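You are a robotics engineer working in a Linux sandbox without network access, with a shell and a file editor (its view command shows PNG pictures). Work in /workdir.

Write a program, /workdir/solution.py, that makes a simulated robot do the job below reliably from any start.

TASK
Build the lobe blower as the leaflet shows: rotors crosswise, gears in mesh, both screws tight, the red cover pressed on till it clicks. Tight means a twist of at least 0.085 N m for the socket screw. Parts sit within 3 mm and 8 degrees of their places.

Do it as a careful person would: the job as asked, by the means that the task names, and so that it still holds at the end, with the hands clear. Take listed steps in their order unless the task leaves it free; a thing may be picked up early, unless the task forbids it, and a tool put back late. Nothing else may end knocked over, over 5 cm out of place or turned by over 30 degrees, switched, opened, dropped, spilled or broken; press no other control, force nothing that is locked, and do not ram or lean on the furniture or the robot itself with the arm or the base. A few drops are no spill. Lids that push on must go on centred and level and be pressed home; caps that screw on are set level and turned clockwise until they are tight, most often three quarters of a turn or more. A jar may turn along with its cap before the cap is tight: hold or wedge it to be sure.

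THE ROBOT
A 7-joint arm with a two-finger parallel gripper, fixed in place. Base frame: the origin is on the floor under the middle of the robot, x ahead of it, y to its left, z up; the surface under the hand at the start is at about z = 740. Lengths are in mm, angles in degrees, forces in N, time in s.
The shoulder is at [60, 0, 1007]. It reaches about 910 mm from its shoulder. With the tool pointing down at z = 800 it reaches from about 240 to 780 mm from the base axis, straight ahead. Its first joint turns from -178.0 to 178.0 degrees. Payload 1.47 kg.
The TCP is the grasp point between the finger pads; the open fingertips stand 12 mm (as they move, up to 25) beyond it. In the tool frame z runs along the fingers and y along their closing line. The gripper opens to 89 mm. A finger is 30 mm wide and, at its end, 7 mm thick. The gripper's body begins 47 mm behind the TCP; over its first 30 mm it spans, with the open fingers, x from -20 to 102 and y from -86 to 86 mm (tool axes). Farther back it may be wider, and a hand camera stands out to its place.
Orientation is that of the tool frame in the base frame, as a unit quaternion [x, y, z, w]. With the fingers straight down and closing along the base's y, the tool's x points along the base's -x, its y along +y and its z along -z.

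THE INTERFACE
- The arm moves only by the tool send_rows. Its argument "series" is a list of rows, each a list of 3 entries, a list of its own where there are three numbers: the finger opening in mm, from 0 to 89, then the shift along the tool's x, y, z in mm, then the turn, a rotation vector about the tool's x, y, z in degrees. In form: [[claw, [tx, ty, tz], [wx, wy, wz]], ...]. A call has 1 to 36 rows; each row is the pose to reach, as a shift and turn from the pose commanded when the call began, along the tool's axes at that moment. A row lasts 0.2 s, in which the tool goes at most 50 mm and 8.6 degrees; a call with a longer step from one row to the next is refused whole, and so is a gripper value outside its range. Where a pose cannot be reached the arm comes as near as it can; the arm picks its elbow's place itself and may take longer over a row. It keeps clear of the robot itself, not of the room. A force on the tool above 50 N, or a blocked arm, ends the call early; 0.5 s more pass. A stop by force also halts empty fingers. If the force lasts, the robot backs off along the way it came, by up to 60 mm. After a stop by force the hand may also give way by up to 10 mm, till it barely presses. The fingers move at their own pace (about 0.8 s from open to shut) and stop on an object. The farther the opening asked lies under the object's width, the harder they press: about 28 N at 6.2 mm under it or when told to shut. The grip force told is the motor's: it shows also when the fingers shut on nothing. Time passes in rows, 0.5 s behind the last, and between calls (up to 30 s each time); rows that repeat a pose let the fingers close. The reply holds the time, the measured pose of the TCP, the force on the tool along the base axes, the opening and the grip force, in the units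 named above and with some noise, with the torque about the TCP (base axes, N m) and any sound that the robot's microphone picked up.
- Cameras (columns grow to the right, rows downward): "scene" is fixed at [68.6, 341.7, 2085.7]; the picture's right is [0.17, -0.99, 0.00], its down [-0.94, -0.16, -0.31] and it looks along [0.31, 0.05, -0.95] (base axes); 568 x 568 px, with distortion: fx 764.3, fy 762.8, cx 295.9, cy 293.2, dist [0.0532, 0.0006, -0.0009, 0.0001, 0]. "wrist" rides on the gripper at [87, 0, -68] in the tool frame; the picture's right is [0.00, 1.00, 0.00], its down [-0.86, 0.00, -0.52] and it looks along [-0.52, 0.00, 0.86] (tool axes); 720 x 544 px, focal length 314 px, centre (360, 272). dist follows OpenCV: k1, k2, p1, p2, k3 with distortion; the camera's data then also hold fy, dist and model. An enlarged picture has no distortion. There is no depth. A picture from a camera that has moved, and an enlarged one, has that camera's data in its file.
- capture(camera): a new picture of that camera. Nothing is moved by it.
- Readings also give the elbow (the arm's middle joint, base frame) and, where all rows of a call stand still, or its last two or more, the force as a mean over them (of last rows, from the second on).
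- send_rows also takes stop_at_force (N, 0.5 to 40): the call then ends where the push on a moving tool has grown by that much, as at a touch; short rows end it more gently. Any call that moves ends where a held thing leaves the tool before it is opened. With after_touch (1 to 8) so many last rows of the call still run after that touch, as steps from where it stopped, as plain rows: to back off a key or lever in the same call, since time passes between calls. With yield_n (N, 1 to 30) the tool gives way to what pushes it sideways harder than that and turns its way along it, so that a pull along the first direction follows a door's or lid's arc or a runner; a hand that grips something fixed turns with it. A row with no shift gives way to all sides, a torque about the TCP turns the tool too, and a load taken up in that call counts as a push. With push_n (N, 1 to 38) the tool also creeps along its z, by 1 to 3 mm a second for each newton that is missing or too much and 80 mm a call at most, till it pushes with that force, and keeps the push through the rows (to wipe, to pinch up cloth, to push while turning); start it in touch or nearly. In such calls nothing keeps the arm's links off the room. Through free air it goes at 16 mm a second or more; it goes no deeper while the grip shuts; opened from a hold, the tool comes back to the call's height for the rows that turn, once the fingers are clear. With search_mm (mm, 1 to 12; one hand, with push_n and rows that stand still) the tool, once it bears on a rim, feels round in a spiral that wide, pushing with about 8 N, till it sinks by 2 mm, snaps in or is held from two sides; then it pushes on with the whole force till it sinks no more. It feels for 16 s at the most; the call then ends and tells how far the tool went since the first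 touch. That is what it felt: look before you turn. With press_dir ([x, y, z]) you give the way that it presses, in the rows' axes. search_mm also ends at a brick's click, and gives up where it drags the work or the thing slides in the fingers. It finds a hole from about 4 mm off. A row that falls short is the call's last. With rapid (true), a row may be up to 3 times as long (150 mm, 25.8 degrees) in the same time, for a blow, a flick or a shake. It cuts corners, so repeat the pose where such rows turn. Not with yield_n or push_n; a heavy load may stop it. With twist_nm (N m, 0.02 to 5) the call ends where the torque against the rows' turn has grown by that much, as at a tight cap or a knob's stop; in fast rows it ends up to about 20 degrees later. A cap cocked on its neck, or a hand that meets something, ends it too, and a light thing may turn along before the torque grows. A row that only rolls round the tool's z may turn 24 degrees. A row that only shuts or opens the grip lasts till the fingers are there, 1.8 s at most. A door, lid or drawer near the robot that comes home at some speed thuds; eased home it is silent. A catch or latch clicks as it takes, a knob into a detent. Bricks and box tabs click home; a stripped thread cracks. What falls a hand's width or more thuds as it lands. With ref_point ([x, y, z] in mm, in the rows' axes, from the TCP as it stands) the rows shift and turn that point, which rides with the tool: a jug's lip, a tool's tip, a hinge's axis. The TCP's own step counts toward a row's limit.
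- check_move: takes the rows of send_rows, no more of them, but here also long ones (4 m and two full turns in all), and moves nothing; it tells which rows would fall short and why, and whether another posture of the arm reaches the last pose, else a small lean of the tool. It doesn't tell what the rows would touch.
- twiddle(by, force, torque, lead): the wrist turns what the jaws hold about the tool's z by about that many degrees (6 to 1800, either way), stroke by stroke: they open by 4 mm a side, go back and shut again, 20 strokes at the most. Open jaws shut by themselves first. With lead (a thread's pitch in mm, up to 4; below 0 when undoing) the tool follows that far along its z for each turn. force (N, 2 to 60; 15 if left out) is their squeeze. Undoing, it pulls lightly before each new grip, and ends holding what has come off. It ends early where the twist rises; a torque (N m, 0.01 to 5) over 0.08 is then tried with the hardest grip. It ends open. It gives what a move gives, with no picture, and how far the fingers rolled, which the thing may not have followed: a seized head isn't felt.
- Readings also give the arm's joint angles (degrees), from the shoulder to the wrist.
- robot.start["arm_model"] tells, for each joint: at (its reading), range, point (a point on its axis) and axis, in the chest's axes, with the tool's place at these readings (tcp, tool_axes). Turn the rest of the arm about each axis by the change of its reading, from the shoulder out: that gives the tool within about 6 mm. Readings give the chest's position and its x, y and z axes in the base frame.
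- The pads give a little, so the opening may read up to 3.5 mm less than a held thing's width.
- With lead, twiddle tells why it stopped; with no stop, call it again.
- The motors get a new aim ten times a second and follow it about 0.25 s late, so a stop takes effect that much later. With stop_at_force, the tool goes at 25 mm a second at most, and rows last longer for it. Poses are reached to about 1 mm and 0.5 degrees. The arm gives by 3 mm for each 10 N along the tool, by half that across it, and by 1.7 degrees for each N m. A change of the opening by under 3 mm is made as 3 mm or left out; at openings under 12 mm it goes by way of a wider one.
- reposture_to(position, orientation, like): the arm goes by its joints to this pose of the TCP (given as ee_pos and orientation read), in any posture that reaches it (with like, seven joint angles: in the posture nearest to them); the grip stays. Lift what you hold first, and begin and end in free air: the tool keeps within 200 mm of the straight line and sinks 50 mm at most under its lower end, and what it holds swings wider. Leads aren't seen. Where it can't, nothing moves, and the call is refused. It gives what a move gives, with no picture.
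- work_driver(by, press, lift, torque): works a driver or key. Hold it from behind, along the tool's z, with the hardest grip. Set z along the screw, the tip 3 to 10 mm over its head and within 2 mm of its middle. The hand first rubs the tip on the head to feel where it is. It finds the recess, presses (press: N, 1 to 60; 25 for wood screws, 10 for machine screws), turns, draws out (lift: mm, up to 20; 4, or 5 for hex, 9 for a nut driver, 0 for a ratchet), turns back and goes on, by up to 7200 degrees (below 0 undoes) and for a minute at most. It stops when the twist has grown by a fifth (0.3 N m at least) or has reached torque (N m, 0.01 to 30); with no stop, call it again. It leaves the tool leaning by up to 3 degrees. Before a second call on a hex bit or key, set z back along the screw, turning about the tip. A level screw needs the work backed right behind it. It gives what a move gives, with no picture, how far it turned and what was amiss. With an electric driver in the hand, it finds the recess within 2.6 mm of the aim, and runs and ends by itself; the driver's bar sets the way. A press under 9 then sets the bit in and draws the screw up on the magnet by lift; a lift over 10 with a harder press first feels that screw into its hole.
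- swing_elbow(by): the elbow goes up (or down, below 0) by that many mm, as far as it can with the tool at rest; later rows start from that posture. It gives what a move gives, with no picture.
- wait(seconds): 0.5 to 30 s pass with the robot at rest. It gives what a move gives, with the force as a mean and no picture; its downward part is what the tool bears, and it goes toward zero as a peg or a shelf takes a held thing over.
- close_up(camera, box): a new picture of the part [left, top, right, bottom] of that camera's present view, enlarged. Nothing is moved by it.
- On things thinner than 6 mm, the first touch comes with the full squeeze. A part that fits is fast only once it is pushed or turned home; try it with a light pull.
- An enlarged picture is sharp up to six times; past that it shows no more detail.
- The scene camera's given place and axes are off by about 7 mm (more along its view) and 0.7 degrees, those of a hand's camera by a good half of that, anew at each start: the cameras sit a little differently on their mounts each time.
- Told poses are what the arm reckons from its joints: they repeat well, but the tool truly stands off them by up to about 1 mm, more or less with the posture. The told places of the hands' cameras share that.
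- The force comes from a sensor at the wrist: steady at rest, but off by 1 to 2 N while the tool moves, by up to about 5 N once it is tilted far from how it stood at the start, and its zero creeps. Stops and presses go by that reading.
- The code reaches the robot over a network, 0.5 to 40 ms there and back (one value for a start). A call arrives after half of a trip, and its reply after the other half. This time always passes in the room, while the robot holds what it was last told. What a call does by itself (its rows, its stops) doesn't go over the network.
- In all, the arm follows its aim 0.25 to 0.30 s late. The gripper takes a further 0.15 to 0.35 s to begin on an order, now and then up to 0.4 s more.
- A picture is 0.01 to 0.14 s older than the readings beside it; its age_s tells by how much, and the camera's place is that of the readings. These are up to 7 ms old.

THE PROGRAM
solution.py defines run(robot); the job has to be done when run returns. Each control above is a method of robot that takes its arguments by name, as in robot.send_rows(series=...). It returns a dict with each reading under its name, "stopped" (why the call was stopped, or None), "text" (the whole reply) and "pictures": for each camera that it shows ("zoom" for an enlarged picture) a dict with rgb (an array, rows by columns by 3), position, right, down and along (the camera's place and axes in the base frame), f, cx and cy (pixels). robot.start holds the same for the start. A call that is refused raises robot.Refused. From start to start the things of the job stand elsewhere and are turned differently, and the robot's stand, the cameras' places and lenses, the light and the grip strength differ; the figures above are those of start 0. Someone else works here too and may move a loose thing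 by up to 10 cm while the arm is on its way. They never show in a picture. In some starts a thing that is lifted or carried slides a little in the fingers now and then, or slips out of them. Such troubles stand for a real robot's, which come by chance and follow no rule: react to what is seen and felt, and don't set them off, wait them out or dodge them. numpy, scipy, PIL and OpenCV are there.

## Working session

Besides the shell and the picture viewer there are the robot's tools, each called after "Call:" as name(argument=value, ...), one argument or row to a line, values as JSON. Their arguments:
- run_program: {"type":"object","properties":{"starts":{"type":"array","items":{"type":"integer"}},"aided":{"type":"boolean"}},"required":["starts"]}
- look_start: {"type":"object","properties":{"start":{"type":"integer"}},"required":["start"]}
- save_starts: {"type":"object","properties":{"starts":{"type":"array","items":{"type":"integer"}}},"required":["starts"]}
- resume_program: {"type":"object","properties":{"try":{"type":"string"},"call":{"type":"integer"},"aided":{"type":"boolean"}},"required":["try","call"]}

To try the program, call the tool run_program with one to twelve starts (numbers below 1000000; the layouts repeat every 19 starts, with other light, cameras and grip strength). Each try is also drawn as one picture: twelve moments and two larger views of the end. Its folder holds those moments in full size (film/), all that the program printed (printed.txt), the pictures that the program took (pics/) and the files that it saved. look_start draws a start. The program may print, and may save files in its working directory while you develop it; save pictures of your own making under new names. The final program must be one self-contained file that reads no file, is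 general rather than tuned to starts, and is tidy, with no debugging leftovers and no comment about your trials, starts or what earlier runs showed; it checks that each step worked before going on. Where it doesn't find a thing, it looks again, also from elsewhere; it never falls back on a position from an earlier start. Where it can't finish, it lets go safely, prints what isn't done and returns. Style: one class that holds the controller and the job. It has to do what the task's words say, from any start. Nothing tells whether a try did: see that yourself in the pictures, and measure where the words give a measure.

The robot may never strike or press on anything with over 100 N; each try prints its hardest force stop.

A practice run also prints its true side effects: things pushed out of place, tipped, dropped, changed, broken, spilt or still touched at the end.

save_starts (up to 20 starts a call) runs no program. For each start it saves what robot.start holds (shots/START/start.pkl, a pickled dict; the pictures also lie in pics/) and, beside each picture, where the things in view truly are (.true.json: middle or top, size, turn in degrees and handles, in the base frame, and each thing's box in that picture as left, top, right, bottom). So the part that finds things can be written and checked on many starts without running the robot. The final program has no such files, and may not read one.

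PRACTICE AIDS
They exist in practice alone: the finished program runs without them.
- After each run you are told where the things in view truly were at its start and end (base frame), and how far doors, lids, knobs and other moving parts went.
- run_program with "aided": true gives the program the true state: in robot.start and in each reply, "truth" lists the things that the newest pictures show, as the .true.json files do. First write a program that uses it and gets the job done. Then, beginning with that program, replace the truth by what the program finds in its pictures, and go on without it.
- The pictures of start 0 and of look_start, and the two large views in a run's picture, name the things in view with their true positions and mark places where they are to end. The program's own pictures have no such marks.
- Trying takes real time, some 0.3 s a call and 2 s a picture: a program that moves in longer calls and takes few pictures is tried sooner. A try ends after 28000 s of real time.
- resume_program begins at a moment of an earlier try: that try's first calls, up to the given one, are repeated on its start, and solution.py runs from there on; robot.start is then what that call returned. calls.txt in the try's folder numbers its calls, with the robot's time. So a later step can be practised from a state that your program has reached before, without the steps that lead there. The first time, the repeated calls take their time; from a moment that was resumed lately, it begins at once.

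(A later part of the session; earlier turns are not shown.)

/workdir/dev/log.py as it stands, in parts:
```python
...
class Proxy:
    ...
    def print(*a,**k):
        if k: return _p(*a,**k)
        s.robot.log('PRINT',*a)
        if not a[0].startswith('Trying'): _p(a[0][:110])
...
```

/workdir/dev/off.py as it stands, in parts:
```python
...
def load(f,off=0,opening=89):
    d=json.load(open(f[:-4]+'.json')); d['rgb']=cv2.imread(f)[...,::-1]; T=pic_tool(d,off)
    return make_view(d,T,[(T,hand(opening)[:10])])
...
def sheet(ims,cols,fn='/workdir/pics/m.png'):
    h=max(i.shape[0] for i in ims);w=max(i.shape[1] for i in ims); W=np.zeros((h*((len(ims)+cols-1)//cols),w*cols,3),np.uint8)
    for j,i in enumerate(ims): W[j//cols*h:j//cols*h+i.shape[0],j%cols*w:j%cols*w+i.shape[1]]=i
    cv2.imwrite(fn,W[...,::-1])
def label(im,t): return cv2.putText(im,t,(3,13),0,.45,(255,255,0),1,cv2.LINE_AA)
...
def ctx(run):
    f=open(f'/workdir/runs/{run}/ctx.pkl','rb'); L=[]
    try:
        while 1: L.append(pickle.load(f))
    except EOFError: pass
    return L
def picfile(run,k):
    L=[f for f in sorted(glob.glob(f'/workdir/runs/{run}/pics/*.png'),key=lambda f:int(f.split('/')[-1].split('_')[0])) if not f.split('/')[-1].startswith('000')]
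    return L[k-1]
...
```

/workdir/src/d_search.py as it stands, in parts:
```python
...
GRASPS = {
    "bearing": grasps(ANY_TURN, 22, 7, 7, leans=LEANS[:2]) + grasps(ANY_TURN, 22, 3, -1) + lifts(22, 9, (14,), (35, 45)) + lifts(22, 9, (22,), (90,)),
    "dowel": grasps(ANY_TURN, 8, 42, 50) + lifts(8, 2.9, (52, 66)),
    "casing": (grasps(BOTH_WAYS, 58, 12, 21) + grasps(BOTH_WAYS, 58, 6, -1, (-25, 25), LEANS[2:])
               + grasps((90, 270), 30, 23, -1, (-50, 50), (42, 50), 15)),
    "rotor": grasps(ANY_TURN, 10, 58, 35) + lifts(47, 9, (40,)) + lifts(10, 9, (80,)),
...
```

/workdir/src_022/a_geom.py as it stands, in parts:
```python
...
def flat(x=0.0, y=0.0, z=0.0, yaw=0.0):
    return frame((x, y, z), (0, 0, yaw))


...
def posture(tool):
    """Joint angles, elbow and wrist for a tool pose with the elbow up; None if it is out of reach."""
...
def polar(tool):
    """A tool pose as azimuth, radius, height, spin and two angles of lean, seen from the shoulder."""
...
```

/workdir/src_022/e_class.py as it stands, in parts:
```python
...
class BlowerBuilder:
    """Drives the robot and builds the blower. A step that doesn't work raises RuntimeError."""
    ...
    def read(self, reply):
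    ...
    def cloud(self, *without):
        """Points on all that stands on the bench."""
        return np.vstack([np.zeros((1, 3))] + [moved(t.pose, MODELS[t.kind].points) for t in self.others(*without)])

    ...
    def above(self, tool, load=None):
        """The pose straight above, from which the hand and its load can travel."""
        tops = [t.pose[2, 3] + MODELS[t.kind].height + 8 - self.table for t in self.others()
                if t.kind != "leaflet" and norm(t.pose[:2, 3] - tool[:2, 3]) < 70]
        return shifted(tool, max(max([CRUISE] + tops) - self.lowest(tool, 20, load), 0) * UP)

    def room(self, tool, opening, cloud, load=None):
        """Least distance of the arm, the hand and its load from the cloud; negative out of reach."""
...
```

Call:
run_program(
  starts=[0,1,2,3,4,5,7,8,12,13],
  aided=true,
)

```text
start 0: the program ran to its end; ended at 446 s after 310 calls; force stops 0; side effects: none; picture: runs/023_start0/film.png
truly, at the start (base frame, mm): blower base plate middle [445.0, 297.0, 752.0], turned 134.0 degrees; rotor casing middle [272.0, 377.0, 758.0], turned 134.0 degrees; head plate middle [515.0, 123.0, 749.0], turned 152.0 degrees; sealed bearing middle [391.0, 631.0, 747.0], turned -65.0 degrees; sealed bearing middle [144.0, 577.0, 747.0], turned -161.0 degrees; dowel pin middle [375.0, 573.0, 781.0], turned -45.0 degrees; lobe rotor middle [278.0, 555.0, 785.0], turned -110.0 degrees; timing gear middle [610.0, 22.0, 748.0], turned 64.0 degrees; sealed bearing middle [487.0, 647.0, 747.0], turned -121.0 degrees; sealed bearing middle [428.0, 743.0, 747.0], turned 142.0 degrees; dowel pin middle [403.0, 544.0, 781.0], turned -45.0 degrees; lobe rotor middle [322.0, 433.0, 785.0], turned -138.0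 degrees; timing gear middle [613.0, 285.0, 748.0], turned 166.0 degrees; socket screw middle [704.0, 258.0, 775.0], turned -45.0 degrees; socket screw middle [732.0, 230.0, 775.0], turned -45.0 degrees; gear cover middle [525.0, 442.0, 759.0], turned 46.0 degrees
truly, at the end (base frame, mm): blower base plate middle [445.0, 297.0, 752.0], turned 134.0 degrees; rotor casing middle [290.0, 327.0, 769.0], turned 87.0 degrees; head plate middle [510.0, 112.0, 749.0], turned 154.0 degrees; sealed bearing middle [391.0, 631.0, 747.0], turned -65.0 degrees; sealed bearing middle [278.0, 503.0, 747.0], turned 140.0 degrees; dowel pin middle [389.0, 471.0, 744.0], turned -11.0 degrees; lobe rotor middle [278.0, 555.0, 785.0], turned -110.0 degrees; timing gear middle [493.0, 241.0, 773.0], turned 51.0 degrees; sealed bearing middle [487.0, 647.0, 747.0], turned -121.0 degrees; sealed bearing middle [428.0, 743.0, 747.0], turned 142.0 degrees; dowel pin middle [403.0, 544.0, 781.0], turned -45.0 degrees; lobe rotor middle [356.0, 351.0, 760.0], turned 134.0 degrees; timing gear middle [613.0, 285.0, 748.0], turned 166.0 degrees; socket screw middle [540.0, 265.0, 744.0], turned 144.0 degrees; socket screw middle [732.0, 230.0, 775.0], turned -45.0 degrees; gear cover middle [481.0, 376.0, 773.0], turned 34.0 degrees

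start 1: the program ran to its end; ended at 469 s after 316 calls; force stops 0; side effects: lb cover on the floor; picture: runs/023_start1/film.png
truly, at the start (base frame, mm): blower base plate middle [458.0, 295.0, 752.0], turned -158.0 degrees; rotor casing middle [421.0, 773.0, 758.0], turned -56.0 degrees; head plate middle [600.0, 386.0, 749.0], turned -62.0 degrees; sealed bearing middle [279.0, 493.0, 747.0], turned 168.0 degrees; sealed bearing middle [357.0, 395.0, 747.0], turned 43.0 degrees; dowel pin middle [375.0, 573.0, 781.0], turned -45.0 degrees; lobe rotor middle [526.0, 526.0, 785.0], turned -18.0 degrees; timing gear middle [717.0, 101.0, 748.0], turned 161.0 degrees; sealed bearing middle [321.0, 437.0, 747.0], turned 123.0 degrees; sealed bearing middle [147.0, 546.0, 747.0], turned -74.0 degrees; dowel pin middle [403.0, 544.0, 781.0], turned -45.0 degrees; lobe rotor middle [220.0, 504.0, 785.0], turned 61.0 degrees; timing gear middle [582.0, 99.0, 748.0], turned 14.0 degrees; socket screw middle [704.0, 258.0, 775.0], turned -45.0 degrees; socket screw middle [732.0, 230.0, 775.0], turned -45.0 degrees; gear cover middle [652.0, 3.0, 759.0], turned -128.0 degrees
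truly, at the end (base frame, mm):

start 2: the program ran to its end; ended at 410 s after 297 calls; force stops 0; side effects: none; picture: runs/023_start2/film.png
truly, at the start (base frame, mm): blower base plate middle [449.0, 283.0, 752.0], turned -108.0 degrees; rotor casing middle [244.0, 398.0, 758.0], turned -62.0 degrees; head plate middle [607.0, -51.0, 749.0], turned 9.0 degrees; sealed bearing middle [365.0, 377.0, 747.0], turned -45.0 degrees; sealed bearing middle [317.0, 199.0, 747.0], turned 147.0 degrees; dowel pin middle [339.0, 467.0, 781.0], turned -45.0 degrees; lobe rotor middle [53.0, 542.0, 785.0], turned 12.0 degrees; timing gear middle [637.0, 91.0, 748.0], turned 32.0 degrees; sealed bearing middle [101.0, 417.0, 747.0], turned -97.0 degrees; sealed bearing middle [169.0, 506.0, 747.0], turned -146.0 degrees; dowel pin middle [368.0, 438.0, 781.0], turned -45.0 degrees; lobe rotor middle [292.0, 635.0, 785.0], turned -122.0 degrees; timing gear middle [755.0, -77.0, 748.0], turned -166.0 degrees; socket screw middle [668.0, 152.0, 775.0], turned -45.0 degrees; socket screw middle [697.0, 124.0, 775.0], turned -45.0 degrees; gear cover middle [521.0, 61.0, 759.0], turned 119.0 degrees
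truly, at the end (base frame, mm): blower base plate middle [449.0, 283.0, 752.0], turned -108.0 degrees; rotor casing middle [167.0, 404.0, 758.0], turned -64.0 degrees; head plate middle [577.0, 30.0, 749.0], turned 4.0 degrees; sealed bearing middle [414.0, 376.0, 747.0], turned -31.0 degrees; sealed bearing middle [317.0, 199.0, 747.0], turned 147.0 degrees; dowel pin middle [339.0, 467.0, 781.0], turned -45.0 degrees; lobe rotor middle [371.0, 358.0, 751.0], turned 69.0 degrees; timing gear middle [700.0, 235.0, 748.0], turned 154.0 degrees; sealed bearing middle [101.0, 417.0, 747.0], turned -97.0 degrees; sealed bearing middle [169.0, 506.0, 747.0], turned -146.0 degrees; dowel pin middle [382.0, 274.0, 756.0], turned -7.0 degrees; lobe rotor middle [292.0, 635.0, 785.0], turned -122.0 degrees; timing gear middle [755.0, -77.0, 748.0], turned -166.0 degrees; socket screw middle [555.0, 242.0, 744.0], turned 28.0 degrees; socket screw middle [697.0, 124.0, 775.0], turned -45.0 degrees; gear cover middle [342.0, 162.0, 763.0], turned 78.0 degrees

start 3: the program ran to its end; ended at 467 s after 328 calls; force stops 0; side effects: none; picture: runs/023_start3/film.png
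truly, at the start (base frame, mm): blower base plate middle [504.0, 224.0, 752.0], turned -46.0 degrees; rotor casing middle [376.0, 324.0, 758.0], turned 79.0 degrees; head plate middle [745.0, -123.0, 749.0], turned 102.0 degrees; sealed bearing middle [249.0, 625.0, 747.0], turned 146.0 degrees; sealed bearing middle [172.0, 510.0, 747.0], turned -94.0 degrees; dowel pin middle [410.0, 467.0, 781.0], turned -45.0 degrees; lobe rotor middle [168.0, 417.0, 785.0], turned 96.0 degrees; timing gear middle [551.0, 50.0, 748.0], turned 83.0 degrees; sealed bearing middle [227.0, 328.0, 747.0], turned -39.0 degrees; sealed bearing middle [274.0, 354.0, 747.0], turned 125.0 degrees; dowel pin middle [438.0, 438.0, 781.0], turned -45.0 degrees; lobe rotor middle [348.0, 645.0, 785.0], turned 2.0 degrees; timing gear middle [673.0, -42.0, 748.0], turned -163.0 degrees; socket screw middle [739.0, 152.0, 775.0], turned -45.0 degrees; socket screw middle [767.0, 124.0, 775.0], turned -45.0 degrees; gear cover middle [566.0, 394.0, 759.0], turned -94.0 degrees
truly, at the end (base frame, mm): blower base plate middle [504.0, 224.0, 752.0], turned -46.0 degrees; rotor casing middle [422.0, 317.0, 769.0], turned 56.0 degrees; head plate middle [689.0, 40.0, 749.0], turned 113.0 degrees; sealed bearing middle [249.0, 625.0, 747.0], turned 146.0 degrees; sealed bearing middle [172.0, 510.0, 747.0], turned -94.0 degrees; dowel pin middle [433.0, 412.0, 794.0], turned -48.0 degrees; lobe rotor middle [276.0, 439.0, 751.0], turned -34.0 degrees; timing gear middle [498.0, 60.0, 748.0], turned 136.0 degrees; sealed bearing middle [427.0, 391.0, 751.0], turned 128.0 degrees; sealed bearing middle [324.0, 275.0, 747.0], turned -69.0 degrees; dowel pin middle [438.0, 438.0, 781.0], turned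 -45.0 degrees; lobe rotor middle [348.0, 645.0, 785.0], turned 2.0 degrees; timing gear middle [673.0, -42.0, 748.0], turned -163.0 degrees; gear cover middle [566.0, 430.0, 759.0], turned -95.0 degrees

start 4: the program ran to its end; ended at 447 s after 317 calls; force stops 0; side effects: none; picture: runs/023_start4/film.png
truly, at the start (base frame, mm): blower base plate middle [469.0, -6.0, 752.0], turned 96.0 degrees; rotor casing middle [388.0, 214.0, 758.0], turned 23.0 degrees; head plate middle [314.0, -200.0, 749.0], turned -119.0 degrees; sealed bearing middle [321.0, 363.0, 747.0], turned 109.0 degrees; sealed bearing middle [412.0, 328.0, 747.0], turned 135.0 degrees; dowel pin middle [520.0, 240.0, 781.0], turned -90.0 degrees; lobe rotor middle [295.0, 313.0, 785.0], turned 165.0 degrees; timing gear middle [501.0, -139.0, 748.0], turned 76.0 degrees; sealed bearing middle [648.0, 308.0, 747.0], turned -14.0 degrees; sealed bearing middle [337.0, 34.0, 747.0], turned -80.0 degrees; dowel pin middle [520.0, 200.0, 781.0], turned -90.0 degrees; lobe rotor middle [645.0, 377.0, 785.0], turned 46.0 degrees; timing gear middle [290.0, -47.0, 748.0], turned -92.0 degrees; socket screw middle [530.0, -215.0, 775.0], turned -90.0 degrees; socket screw middle [530.0, -255.0, 775.0], turned -90.0 degrees; gear cover middle [453.0, -320.0, 759.0], turned 92.0 degrees
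truly, at the end (base frame, mm): blower base plate middle [469.0, -6.0, 752.0], turned 96.0 degrees; rotor casing middle [422.0, 174.0, 769.0], turned -31.0 degrees; head plate middle [390.0, -29.0, 766.0], turned -100.0 degrees; sealed bearing middle [321.0, 363.0, 747.0], turned 109.0 degrees; sealed bearing middle [412.0, 328.0, 747.0], turned 135.0 degrees; dowel pin middle [520.0, 240.0, 781.0], turned -90.0 degrees; lobe rotor middle [393.0, 74.0, 751.0], turned -165.0 degrees; timing gear middle [501.0, -139.0, 748.0], turned 76.0 degrees; sealed bearing middle [648.0, 308.0, 747.0], turned -14.0 degrees; sealed bearing middle [442.0, -210.0, 751.0], turned 58.0 degrees; dowel pin middle [469.0, 114.0, 744.0], turned -41.0 degrees; lobe rotor middle [645.0, 377.0, 785.0], turned 46.0 degrees; timing gear middle [338.0, 74.0, 748.0], turned 30.0 degrees; socket screw middle [504.0, -187.0, 744.0], turned -25.0 degrees; socket screw middle [530.0, -255.0, 775.0], turned -90.0 degrees; gear cover middle [420.0, -257.0, 763.0], turned 80.0 degrees

start 5: the program ran to its end; ended at 551 s after 380 calls; force stops 0; side effects: none; picture: runs/023_start5/film.png
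truly, at the start (base frame, mm): blower base plate middle [457.0, 210.0, 752.0], turned 26.0 degrees; rotor casing middle [264.0, 379.0, 758.0], turned 28.0 degrees; head plate middle [671.0, -82.0, 749.0], turned 43.0 degrees; sealed bearing middle [324.0, 614.0, 747.0], turned -56.0 degrees; sealed bearing middle [374.0, 352.0, 747.0], turned 28.0 degrees; dowel pin middle [304.0, 502.0, 781.0], turned -45.0 degrees; lobe rotor middle [378.0, 511.0, 785.0], turned -101.0 degrees; timing gear middle [522.0, 30.0, 748.0], turned -178.0 degrees; sealed bearing middle [194.0, 303.0, 747.0], turned -169.0 degrees; sealed bearing middle [122.0, 464.0, 747.0], turned 66.0 degrees; dowel pin middle [332.0, 474.0, 781.0], turned -45.0 degrees; lobe rotor middle [313.0, 263.0, 785.0], turned 164.0 degrees; timing gear middle [566.0, 118.0, 748.0], turned -154.0 degrees; socket screw middle [633.0, 187.0, 775.0], turned -45.0 degrees; socket screw middle [661.0, 159.0, 775.0], turned -45.0 degrees; gear cover middle [333.0, 112.0, 759.0], turned 117.0 degrees
truly, at the end (base frame, mm): blower base plate middle [457.0, 210.0, 752.0], turned 26.0 degrees; rotor casing middle [328.0, 322.0, 769.0], turned 40.0 degrees; head plate middle [624.0, -23.0, 749.0], turned 47.0 degrees; sealed bearing middle [324.0, 614.0, 747.0], turned -56.0 degrees; sealed bearing middle [390.0, 345.0, 747.0], turned 33.0 degrees; dowel pin middle [304.0, 502.0, 781.0], turned -45.0 degrees; lobe rotor middle [378.0, 511.0, 785.0], turned -101.0 degrees; timing gear middle [469.0, 55.0, 748.0], turned -136.0 degrees; sealed bearing middle [380.0, 272.0, 747.0], turned 116.0 degrees; sealed bearing middle [122.0, 464.0, 747.0], turned 66.0 degrees; dowel pin middle [461.0, 323.0, 744.0], turned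 14.0 degrees; lobe rotor middle [349.0, 292.0, 751.0], turned 153.0 degrees; timing gear middle [568.0, 116.0, 748.0], turned -165.0 degrees; socket screw middle [563.0, 207.0, 744.0], turned -44.0 degrees; socket screw middle [661.0, 159.0, 775.0], turned -45.0 degrees; gear cover middle [340.0, 146.0, 763.0], turned 59.0 degrees

start 7: the program ran to its end; ended at 452 s after 330 calls; force stops 0; side effects: none; picture: runs/023_start7/film.png
truly, at the start (base frame, mm): blower base plate middle [504.0, 306.0, 752.0], turned 70.0 degrees; rotor casing middle [270.0, 318.0, 758.0], turned -125.0 degrees; head plate middle [354.0, 176.0, 749.0], turned 8.0 degrees; sealed bearing middle [315.0, 571.0, 747.0], turned 56.0 degrees; sealed bearing middle [91.0, 447.0, 747.0], turned 88.0 degrees; dowel pin middle [304.0, 502.0, 781.0], turned -45.0 degrees; lobe rotor middle [430.0, 432.0, 785.0], turned -20.0 degrees; timing gear middle [484.0, 91.0, 748.0], turned 113.0 degrees; sealed bearing middle [239.0, 204.0, 747.0], turned -92.0 degrees; sealed bearing middle [68.0, 617.0, 747.0], turned -125.0 degrees; dowel pin middle [332.0, 474.0, 781.0], turned -45.0 degrees; lobe rotor middle [367.0, 642.0, 785.0], turned 165.0 degrees; timing gear middle [660.0, -154.0, 748.0], turned -48.0 degrees; socket screw middle [633.0, 187.0, 775.0], turned -45.0 degrees; socket screw middle [661.0, 159.0, 775.0], turned -45.0 degrees; gear cover middle [528.0, 10.0, 759.0], turned -131.0 degrees
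truly, at the end (base frame, mm): blower base plate middle [504.0, 306.0, 752.0], turned 70.0 degrees; rotor casing middle [315.0, 340.0, 758.0], turned -120.0 degrees; head plate middle [412.0, 265.0, 768.0], turned -10.0 degrees; sealed bearing middle [315.0, 571.0, 747.0], turned 56.0 degrees; sealed bearing middle [91.0, 447.0, 747.0], turned 88.0 degrees; dowel pin middle [304.0, 502.0, 781.0], turned -45.0 degrees; lobe rotor middle [470.0, 469.0, 751.0], turned 7.0 degrees; timing gear middle [506.0, 195.0, 751.0], turned 117.0 degrees; sealed bearing middle [333.0, 248.0, 747.0], turned -100.0 degrees; sealed bearing middle [68.0, 617.0, 747.0], turned -125.0 degrees; dowel pin middle [440.0, 353.0, 756.0], turned 18.0 degrees; lobe rotor middle [367.0, 642.0, 785.0], turned 165.0 degrees; timing gear middle [660.0, -154.0, 748.0], turned -48.0 degrees; socket screw middle [661.0, 160.0, 776.0], turned 36.0 degrees; gear cover middle [540.0, 44.0, 759.0], turned -162.0 degrees; leaflet middle [634.0, 525.0, 873.0], turned -40.0 degrees

start 8: the program ran to its end; ended at 485 s after 327 calls; force stops 0; side effects: none; picture: runs/023_start8/film.png
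truly, at the start (base frame, mm): blower base plate middle [437.0, 336.0, 752.0], turned 42.0 degrees; rotor casing middle [264.0, 412.0, 758.0], turned -48.0 degrees; head plate middle [591.0, 196.0, 749.0], turned 53.0 degrees; sealed bearing middle [338.0, 434.0, 747.0], turned -5.0 degrees; sealed bearing middle [143.0, 518.0, 747.0], turned -123.0 degrees; dowel pin middle [375.0, 573.0, 781.0], turned -45.0 degrees; lobe rotor middle [228.0, 612.0, 785.0], turned 62.0 degrees; timing gear middle [721.0, 318.0, 748.0], turned -17.0 degrees; sealed bearing middle [283.0, 765.0, 747.0], turned -131.0 degrees; sealed bearing middle [163.0, 458.0, 747.0], turned -19.0 degrees; dowel pin middle [403.0, 544.0, 781.0], turned -45.0 degrees; lobe rotor middle [498.0, 466.0, 785.0], turned -130.0 degrees; timing gear middle [522.0, 87.0, 748.0], turned 158.0 degrees; socket screw middle [704.0, 258.0, 775.0], turned -45.0 degrees; socket screw middle [732.0, 230.0, 775.0], turned -45.0 degrees; gear cover middle [717.0, 99.0, 759.0], turned 51.0 degrees
truly, at the end (base frame, mm): blower base plate middle [437.0, 336.0, 752.0], turned 42.0 degrees; rotor casing middle [254.0, 427.0, 758.0], turned -49.0 degrees; head plate middle [536.0, 230.0, 759.0], turned 47.0 degrees; sealed bearing middle [406.0, 368.0, 772.0], turned -1.0 degrees; sealed bearing middle [143.0, 518.0, 747.0], turned -123.0 degrees; dowel pin middle [347.0, 512.0, 744.0], turned 89.0 degrees; lobe rotor middle [228.0, 612.0, 785.0], turned 62.0 degrees; timing gear middle [721.0, 318.0, 748.0], turned -17.0 degrees; sealed bearing middle [283.0, 765.0, 747.0], turned -131.0 degrees; sealed bearing middle [163.0, 458.0, 747.0], turned -19.0 degrees; dowel pin middle [403.0, 544.0, 781.0], turned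 -45.0 degrees; lobe rotor middle [485.0, 454.0, 751.0], turned -50.0 degrees; timing gear middle [491.0, 189.0, 748.0], turned 156.0 degrees; socket screw middle [704.0, 258.0, 775.0], turned -45.0 degrees; socket screw middle [520.0, 331.0, 744.0], turned -59.0 degrees; gear cover middle [714.0, 129.0, 759.0], turned 79.0 degrees

start 12: the program ran to its end; ended at 446 s after 316 calls; force stops 0; side effects: none; picture: runs/023_start12/film.png
truly, at the start (base frame, mm): blower base plate middle [461.0, 329.0, 752.0], turned 41.0 degrees; rotor casing middle [465.0, 590.0, 758.0], turned -42.0 degrees; head plate middle [627.0, 385.0, 749.0], turned -22.0 degrees; sealed bearing middle [313.0, 463.0, 747.0], turned -131.0 degrees; sealed bearing middle [575.0, 491.0, 747.0], turned 47.0 degrees; dowel pin middle [410.0, 537.0, 781.0], turned -45.0 degrees; lobe rotor middle [377.0, 417.0, 785.0], turned 141.0 degrees; timing gear middle [604.0, 209.0, 748.0], turned 131.0 degrees; sealed bearing middle [171.0, 563.0, 747.0], turned -86.0 degrees; sealed bearing middle [262.0, 538.0, 747.0], turned -39.0 degrees; dowel pin middle [438.0, 509.0, 781.0], turned -45.0 degrees; lobe rotor middle [324.0, 785.0, 785.0], turned -162.0 degrees; timing gear middle [478.0, 169.0, 748.0], turned -20.0 degrees; socket screw middle [739.0, 223.0, 775.0], turned -45.0 degrees; socket screw middle [767.0, 194.0, 775.0], turned -45.0 degrees; gear cover middle [649.0, 52.0, 759.0], turned -124.0 degrees
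truly, at the end (base frame, mm): blower base plate middle [461.0, 329.0, 752.0], turned 41.0 degrees; rotor casing middle [465.0, 590.0, 758.0], turned -42.0 degrees; head plate middle [522.0, 178.0, 754.0], turned -76.0 degrees; sealed bearing middle [266.0, 440.0, 747.0], turned -63.0 degrees; sealed bearing middle [575.0, 491.0, 747.0], turned 47.0 degrees; dowel pin middle [484.0, 449.0, 744.0], turned 69.0 degrees; lobe rotor middle [449.0, 291.0, 776.0], turned -147.0 degrees; timing gear middle [604.0, 210.0, 748.0], turned 131.0 degrees; sealed bearing middle [171.0, 563.0, 747.0], turned -86.0 degrees; sealed bearing middle [262.0, 538.0, 747.0], turned -39.0 degrees; dowel pin middle [438.0, 509.0, 781.0], turned -45.0 degrees; lobe rotor middle [324.0, 785.0, 785.0], turned -162.0 degrees; timing gear middle [482.0, 194.0, 748.0], turned -21.0 degrees; socket screw middle [638.0, 300.0, 744.0], turned -16.0 degrees; socket screw middle [767.0, 194.0, 775.0], turned -45.0 degrees; gear cover middle [651.0, 236.0, 763.0], turned 38.0 degrees

start 13: the program ran to its end; ended at 423 s after 293 calls; force stops 0; side effects: none; picture: runs/023_start13/film.png
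truly, at the start (base frame, mm): blower base plate middle [653.0, 334.0, 752.0], turned -36.0 degrees; rotor casing middle [303.0, 354.0, 758.0], turned -76.0 degrees; head plate middle [434.0, 192.0, 749.0], turned -20.0 degrees; sealed bearing middle [509.0, 382.0, 747.0], turned -129.0 degrees; sealed bearing middle [247.0, 550.0, 747.0], turned 154.0 degrees; dowel pin middle [410.0, 537.0, 781.0], turned -45.0 degrees; lobe rotor middle [163.0, 590.0, 785.0], turned 97.0 degrees; timing gear middle [583.0, 162.0, 748.0], turned -116.0 degrees; sealed bearing middle [369.0, 417.0, 747.0], turned 170.0 degrees; sealed bearing middle [222.0, 458.0, 747.0], turned -43.0 degrees; dowel pin middle [438.0, 509.0, 781.0], turned -45.0 degrees; lobe rotor middle [336.0, 514.0, 785.0], turned -17.0 degrees; timing gear middle [591.0, 76.0, 748.0], turned -12.0 degrees; socket screw middle [739.0, 223.0, 775.0], turned -45.0 degrees; socket screw middle [767.0, 194.0, 775.0], turned -45.0 degrees; gear cover middle [833.0, 11.0, 759.0], turned -7.0 degrees
truly, at the end (base frame, mm): blower base plate middle [653.0, 334.0, 752.0], turned -36.0 degrees; rotor casing middle [386.0, 378.0, 767.0], turned -68.0 degrees; head plate middle [466.0, 236.0, 749.0], turned -9.0 degrees; sealed bearing middle [696.0, 408.0, 751.0], turned 36.0 degrees; sealed bearing middle [247.0, 550.0, 747.0], turned 154.0 degrees; dowel pin middle [410.0, 537.0, 781.0], turned -45.0 degrees; lobe rotor middle [163.0, 590.0, 785.0], turned 97.0 degrees; timing gear middle [564.0, 203.0, 748.0], turned -105.0 degrees; sealed bearing middle [368.0, 437.0, 748.0], turned -170.0 degrees; sealed bearing middle [222.0, 458.0, 747.0], turned -43.0 degrees; dowel pin middle [589.0, 440.0, 744.0],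 turned -109.0 degrees; lobe rotor middle [563.0, 368.0, 766.0], turned 101.0 degrees; timing gear middle [591.0, 76.0, 748.0], turned -12.0 degrees; socket screw middle [689.0, 222.0, 744.0], turned 162.0 degrees; socket screw middle [768.0, 194.0, 776.0], turned -43.0 degrees; gear cover middle [868.0, -51.0, 759.0], turned -15.0 degrees
```

```bash
cd /workdir; sed -i 's/s.k>24/s.k>12/' dev/dry.py; cat >> dev/off.py <<'E'
def drops(kind=None):
    out=[]
    for run in sorted(os.path.basename(f) for f in glob.glob('/workdir/runs/023_*')):
        f=open(f'/workdir/runs/{run}/drops.pkl','rb'); pickle.load(f)
        try:
            while 1:
                d=pickle.load(f); d['run']=run
                if kind is None or d['kind'] in kind: out.append(d)
        except EOFError: pass
    return out
E
cat > dev/p1.py <<'E'
exec(open('dev/off.py').read())
ims=[]
for kind in sys.argv[1:]:
    D=drops([kind])
    for d in D:
        im=cv2.imread(picfile(d['run'],d['close'][min(1,len(d['close'])-1)]))[...,::-1][:,88:632]
        ims.append(label(cv2.resize(im,(176,176),interpolation=cv2.INTER_AREA),'%s t%s l%s'%(d['run'][9:],d['true'] and d['true']['tilt'],d['lean'])))
    ims+=[np.zeros((176,176,3),np.uint8)]*(10-len(D))
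sheet(ims,10)
E
python3 dev/p1.py gear cover "head plate" casing key rotor screw dowel bearing; grep -h "SKIP\|GONE" runs/023*/log.txt | cut -c1-120
```

```text
   85  148.6  SKIP head plate the head plate slipped out of the fingers
  171  258.3  GONE cover
  192  291.8  GONE head plate
  242  366.8  GONE casing
  264  397.9  GONE dowel
  316  469.2  GONE screw
  120  188.7  SKIP gear the gear slipped out of the fingers
  169  249.3  SKIP casing there is no free way
   51  101.2  SKIP cover the hand met something on its way down
   50   90.6  SKIP casing the hand met something on its way down
  158  229.9  SKIP bearing the hand met something on its way down
  360  527.4  SKIP rotor the rotor is nowhere to be seen
  216  340.9  SKIP casing the casing slipped out of the fingers
```

View /workdir/pics/m.png

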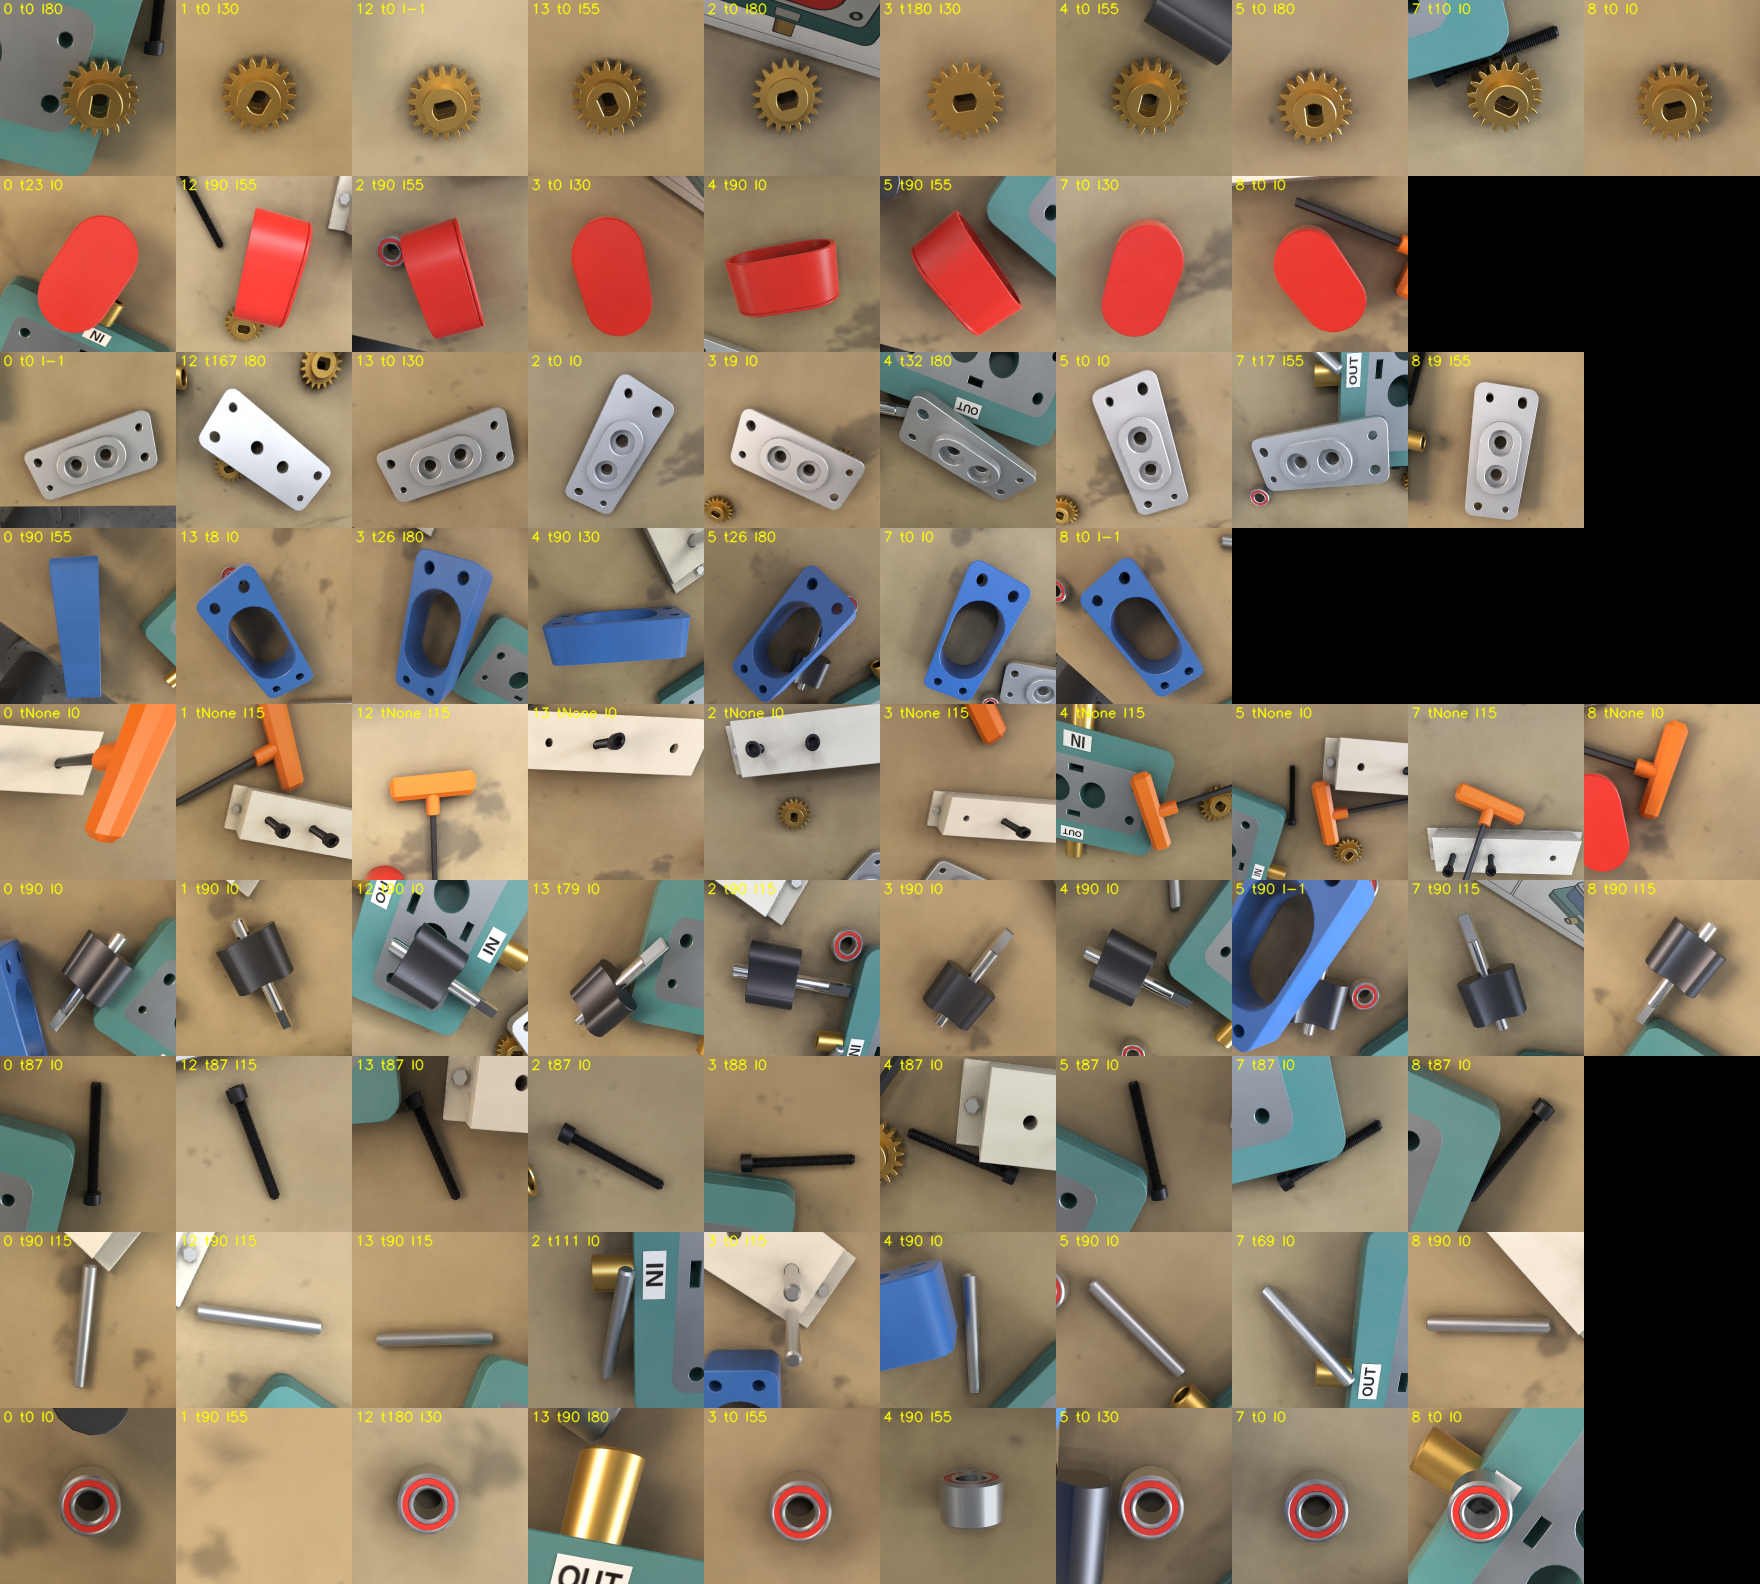

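```bash
cd /workdir; grep -H -B4 "SKIP.*\(met something\|free way\)" runs/023*/log.txt | sed -e 's/runs.023_//; s/.log.txt//; s/: the force on the tool changed by as much.*F \[/ guard F [/; s/  */ /g' | grep -v RAISE | cut -c1-190
```

```text
start12- 167 246.9 DROP dowel 15 {'name': 'dowel pin', 'centre': [484.0, 449.0, 744.0], 'size': [8.0, 8.0, 72.0], 'yaw': 69.0, 'tilt': 90, 'foot_top_z': [739.0, 750.0]}
start12- 167 246.9 choose_grasp casing (50, 66) lean 28.0 fits False r 716 
start12- 169 249.3 spot casing True pic 51 [1.0] [464.9 589.85 739.7 138.52 0.01] TRUE d=[ 0.1 0.1 -0.2] dyaw=-0.5 tilt=0/0.0 z=[ 0. 37.] 
start12: 169 249.3 SKIP casing there is no free way
--
start13- 47 71.6 choose_grasp cover (19, 62) lean 21.0 fits True r 773 
start13- 49 95.6 spot cover True pic 18 [0.36, 1.0, 1.0] [833.22 12.11 740.81 173.45 0. ] TRUE d=[-0.2 -1.1 -0.8] dyaw=-0.5 tilt=0/0.0 z=[ 0. 38.] 
start13- 51 101.2 STOP send_rows stopped in row 19 guard F [0.0, 0.0, 2.1]
start13: 51 101.2 SKIP cover the hand met something on its way down
--
start2- 44 63.1 choose_grasp casing (22, 74) lean 0.0 fits True r 439 
start2- 47 84.4 spot casing True pic 17 [0.99, 1.0, 1.0] [243.53 398.42 739.98 118.49 0. ] TRUE d=[ 0.5 -0.4 -0.5] dyaw=-0.5 tilt=0/0.0 z=[ 0. 37.] 
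start2- 50 90.6 STOP send_rows stopped in row 18 guard F [-0.5, -0.4, 2.0]
start2: 50 90.6 SKIP casing the hand met something on its way down
--
start2- 152 221.4 choose_grasp bearing (4, 38) lean 0.0 fits True r 326 
start2- 155 224.6 spot bearing True pic 44 [0.57] [318.01 199.69 740.16 -0. 0. ] TRUE d=[-1. -0.7 -0.7] dyaw=0.0 tilt=0/0.0 z=[ 0. 15.] 
start2- 158 229.9 STOP send_rows stopped in row 15 guard F [-0.4, 0.9, 1.2]
start2: 158 229.9 SKIP bearing the hand met something on its way down
```

```bash
cd /workdir; cat > dev/r2.py <<'E'
exec(open('dev/off.py').read())
exec(compile(''.join(open(f).read() for f in sorted(glob.glob('src/[e-g]_*.py'))),'cls','exec'))
c=[c for c in ctx('023_start12') if c['pic']==51][0]
b=BlowerBuilder.__new__(BlowerBuilder); b.__dict__.update(c['state'][0]); b.reply={'opening':c['opening']}
part=c['state'][1][0]; part.pose=flat(464.9,589.85,739.7,138.52); goal=b.above(part.pose@inv(GRASPS['casing'][50].grip)); cl=b.cloud()
print(polar(b.tool),polar(goal),b.room(b.tool,66,cl),b.room(goal,66,cl),posture(b.tool),posture(goal))
E
python3 dev/r2.py
```

```text
[ 53.28 712.2  873.6  -95.46  27.96  -2.4 ] [ 53.3  712.58 874.38 -94.78  27.9   -2.33] 30.0 -99.0 namespace(joints=array([44.37, 63.07,  0.  , 38.99, 28.35, 81.25, 81.32]), elbow=array([ 263.73,  199.31, 1092.89]), wrist=array([ 514.73,  444.86, 1097.13])) None
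```

```bash
cd /workdir; python3 - <<'E'
exec(open('dev/off.py').read())
ims=[]
for k,runs in (('cover',('023_start4','023_start12')),('head plate',('023_start12',)),('gear',('023_start3',))):
    for d in drops([k]):
        if d['run'] in runs:
            for c in d['close'][:3 if k=='cover' else 1]: ims.append(cv2.resize(cv2.imread(picfile(d['run'],c))[...,::-1][:,88:632],(360,360),interpolation=cv2.INTER_AREA))
sheet(ims,4)
E
```

```text
(no output)
```

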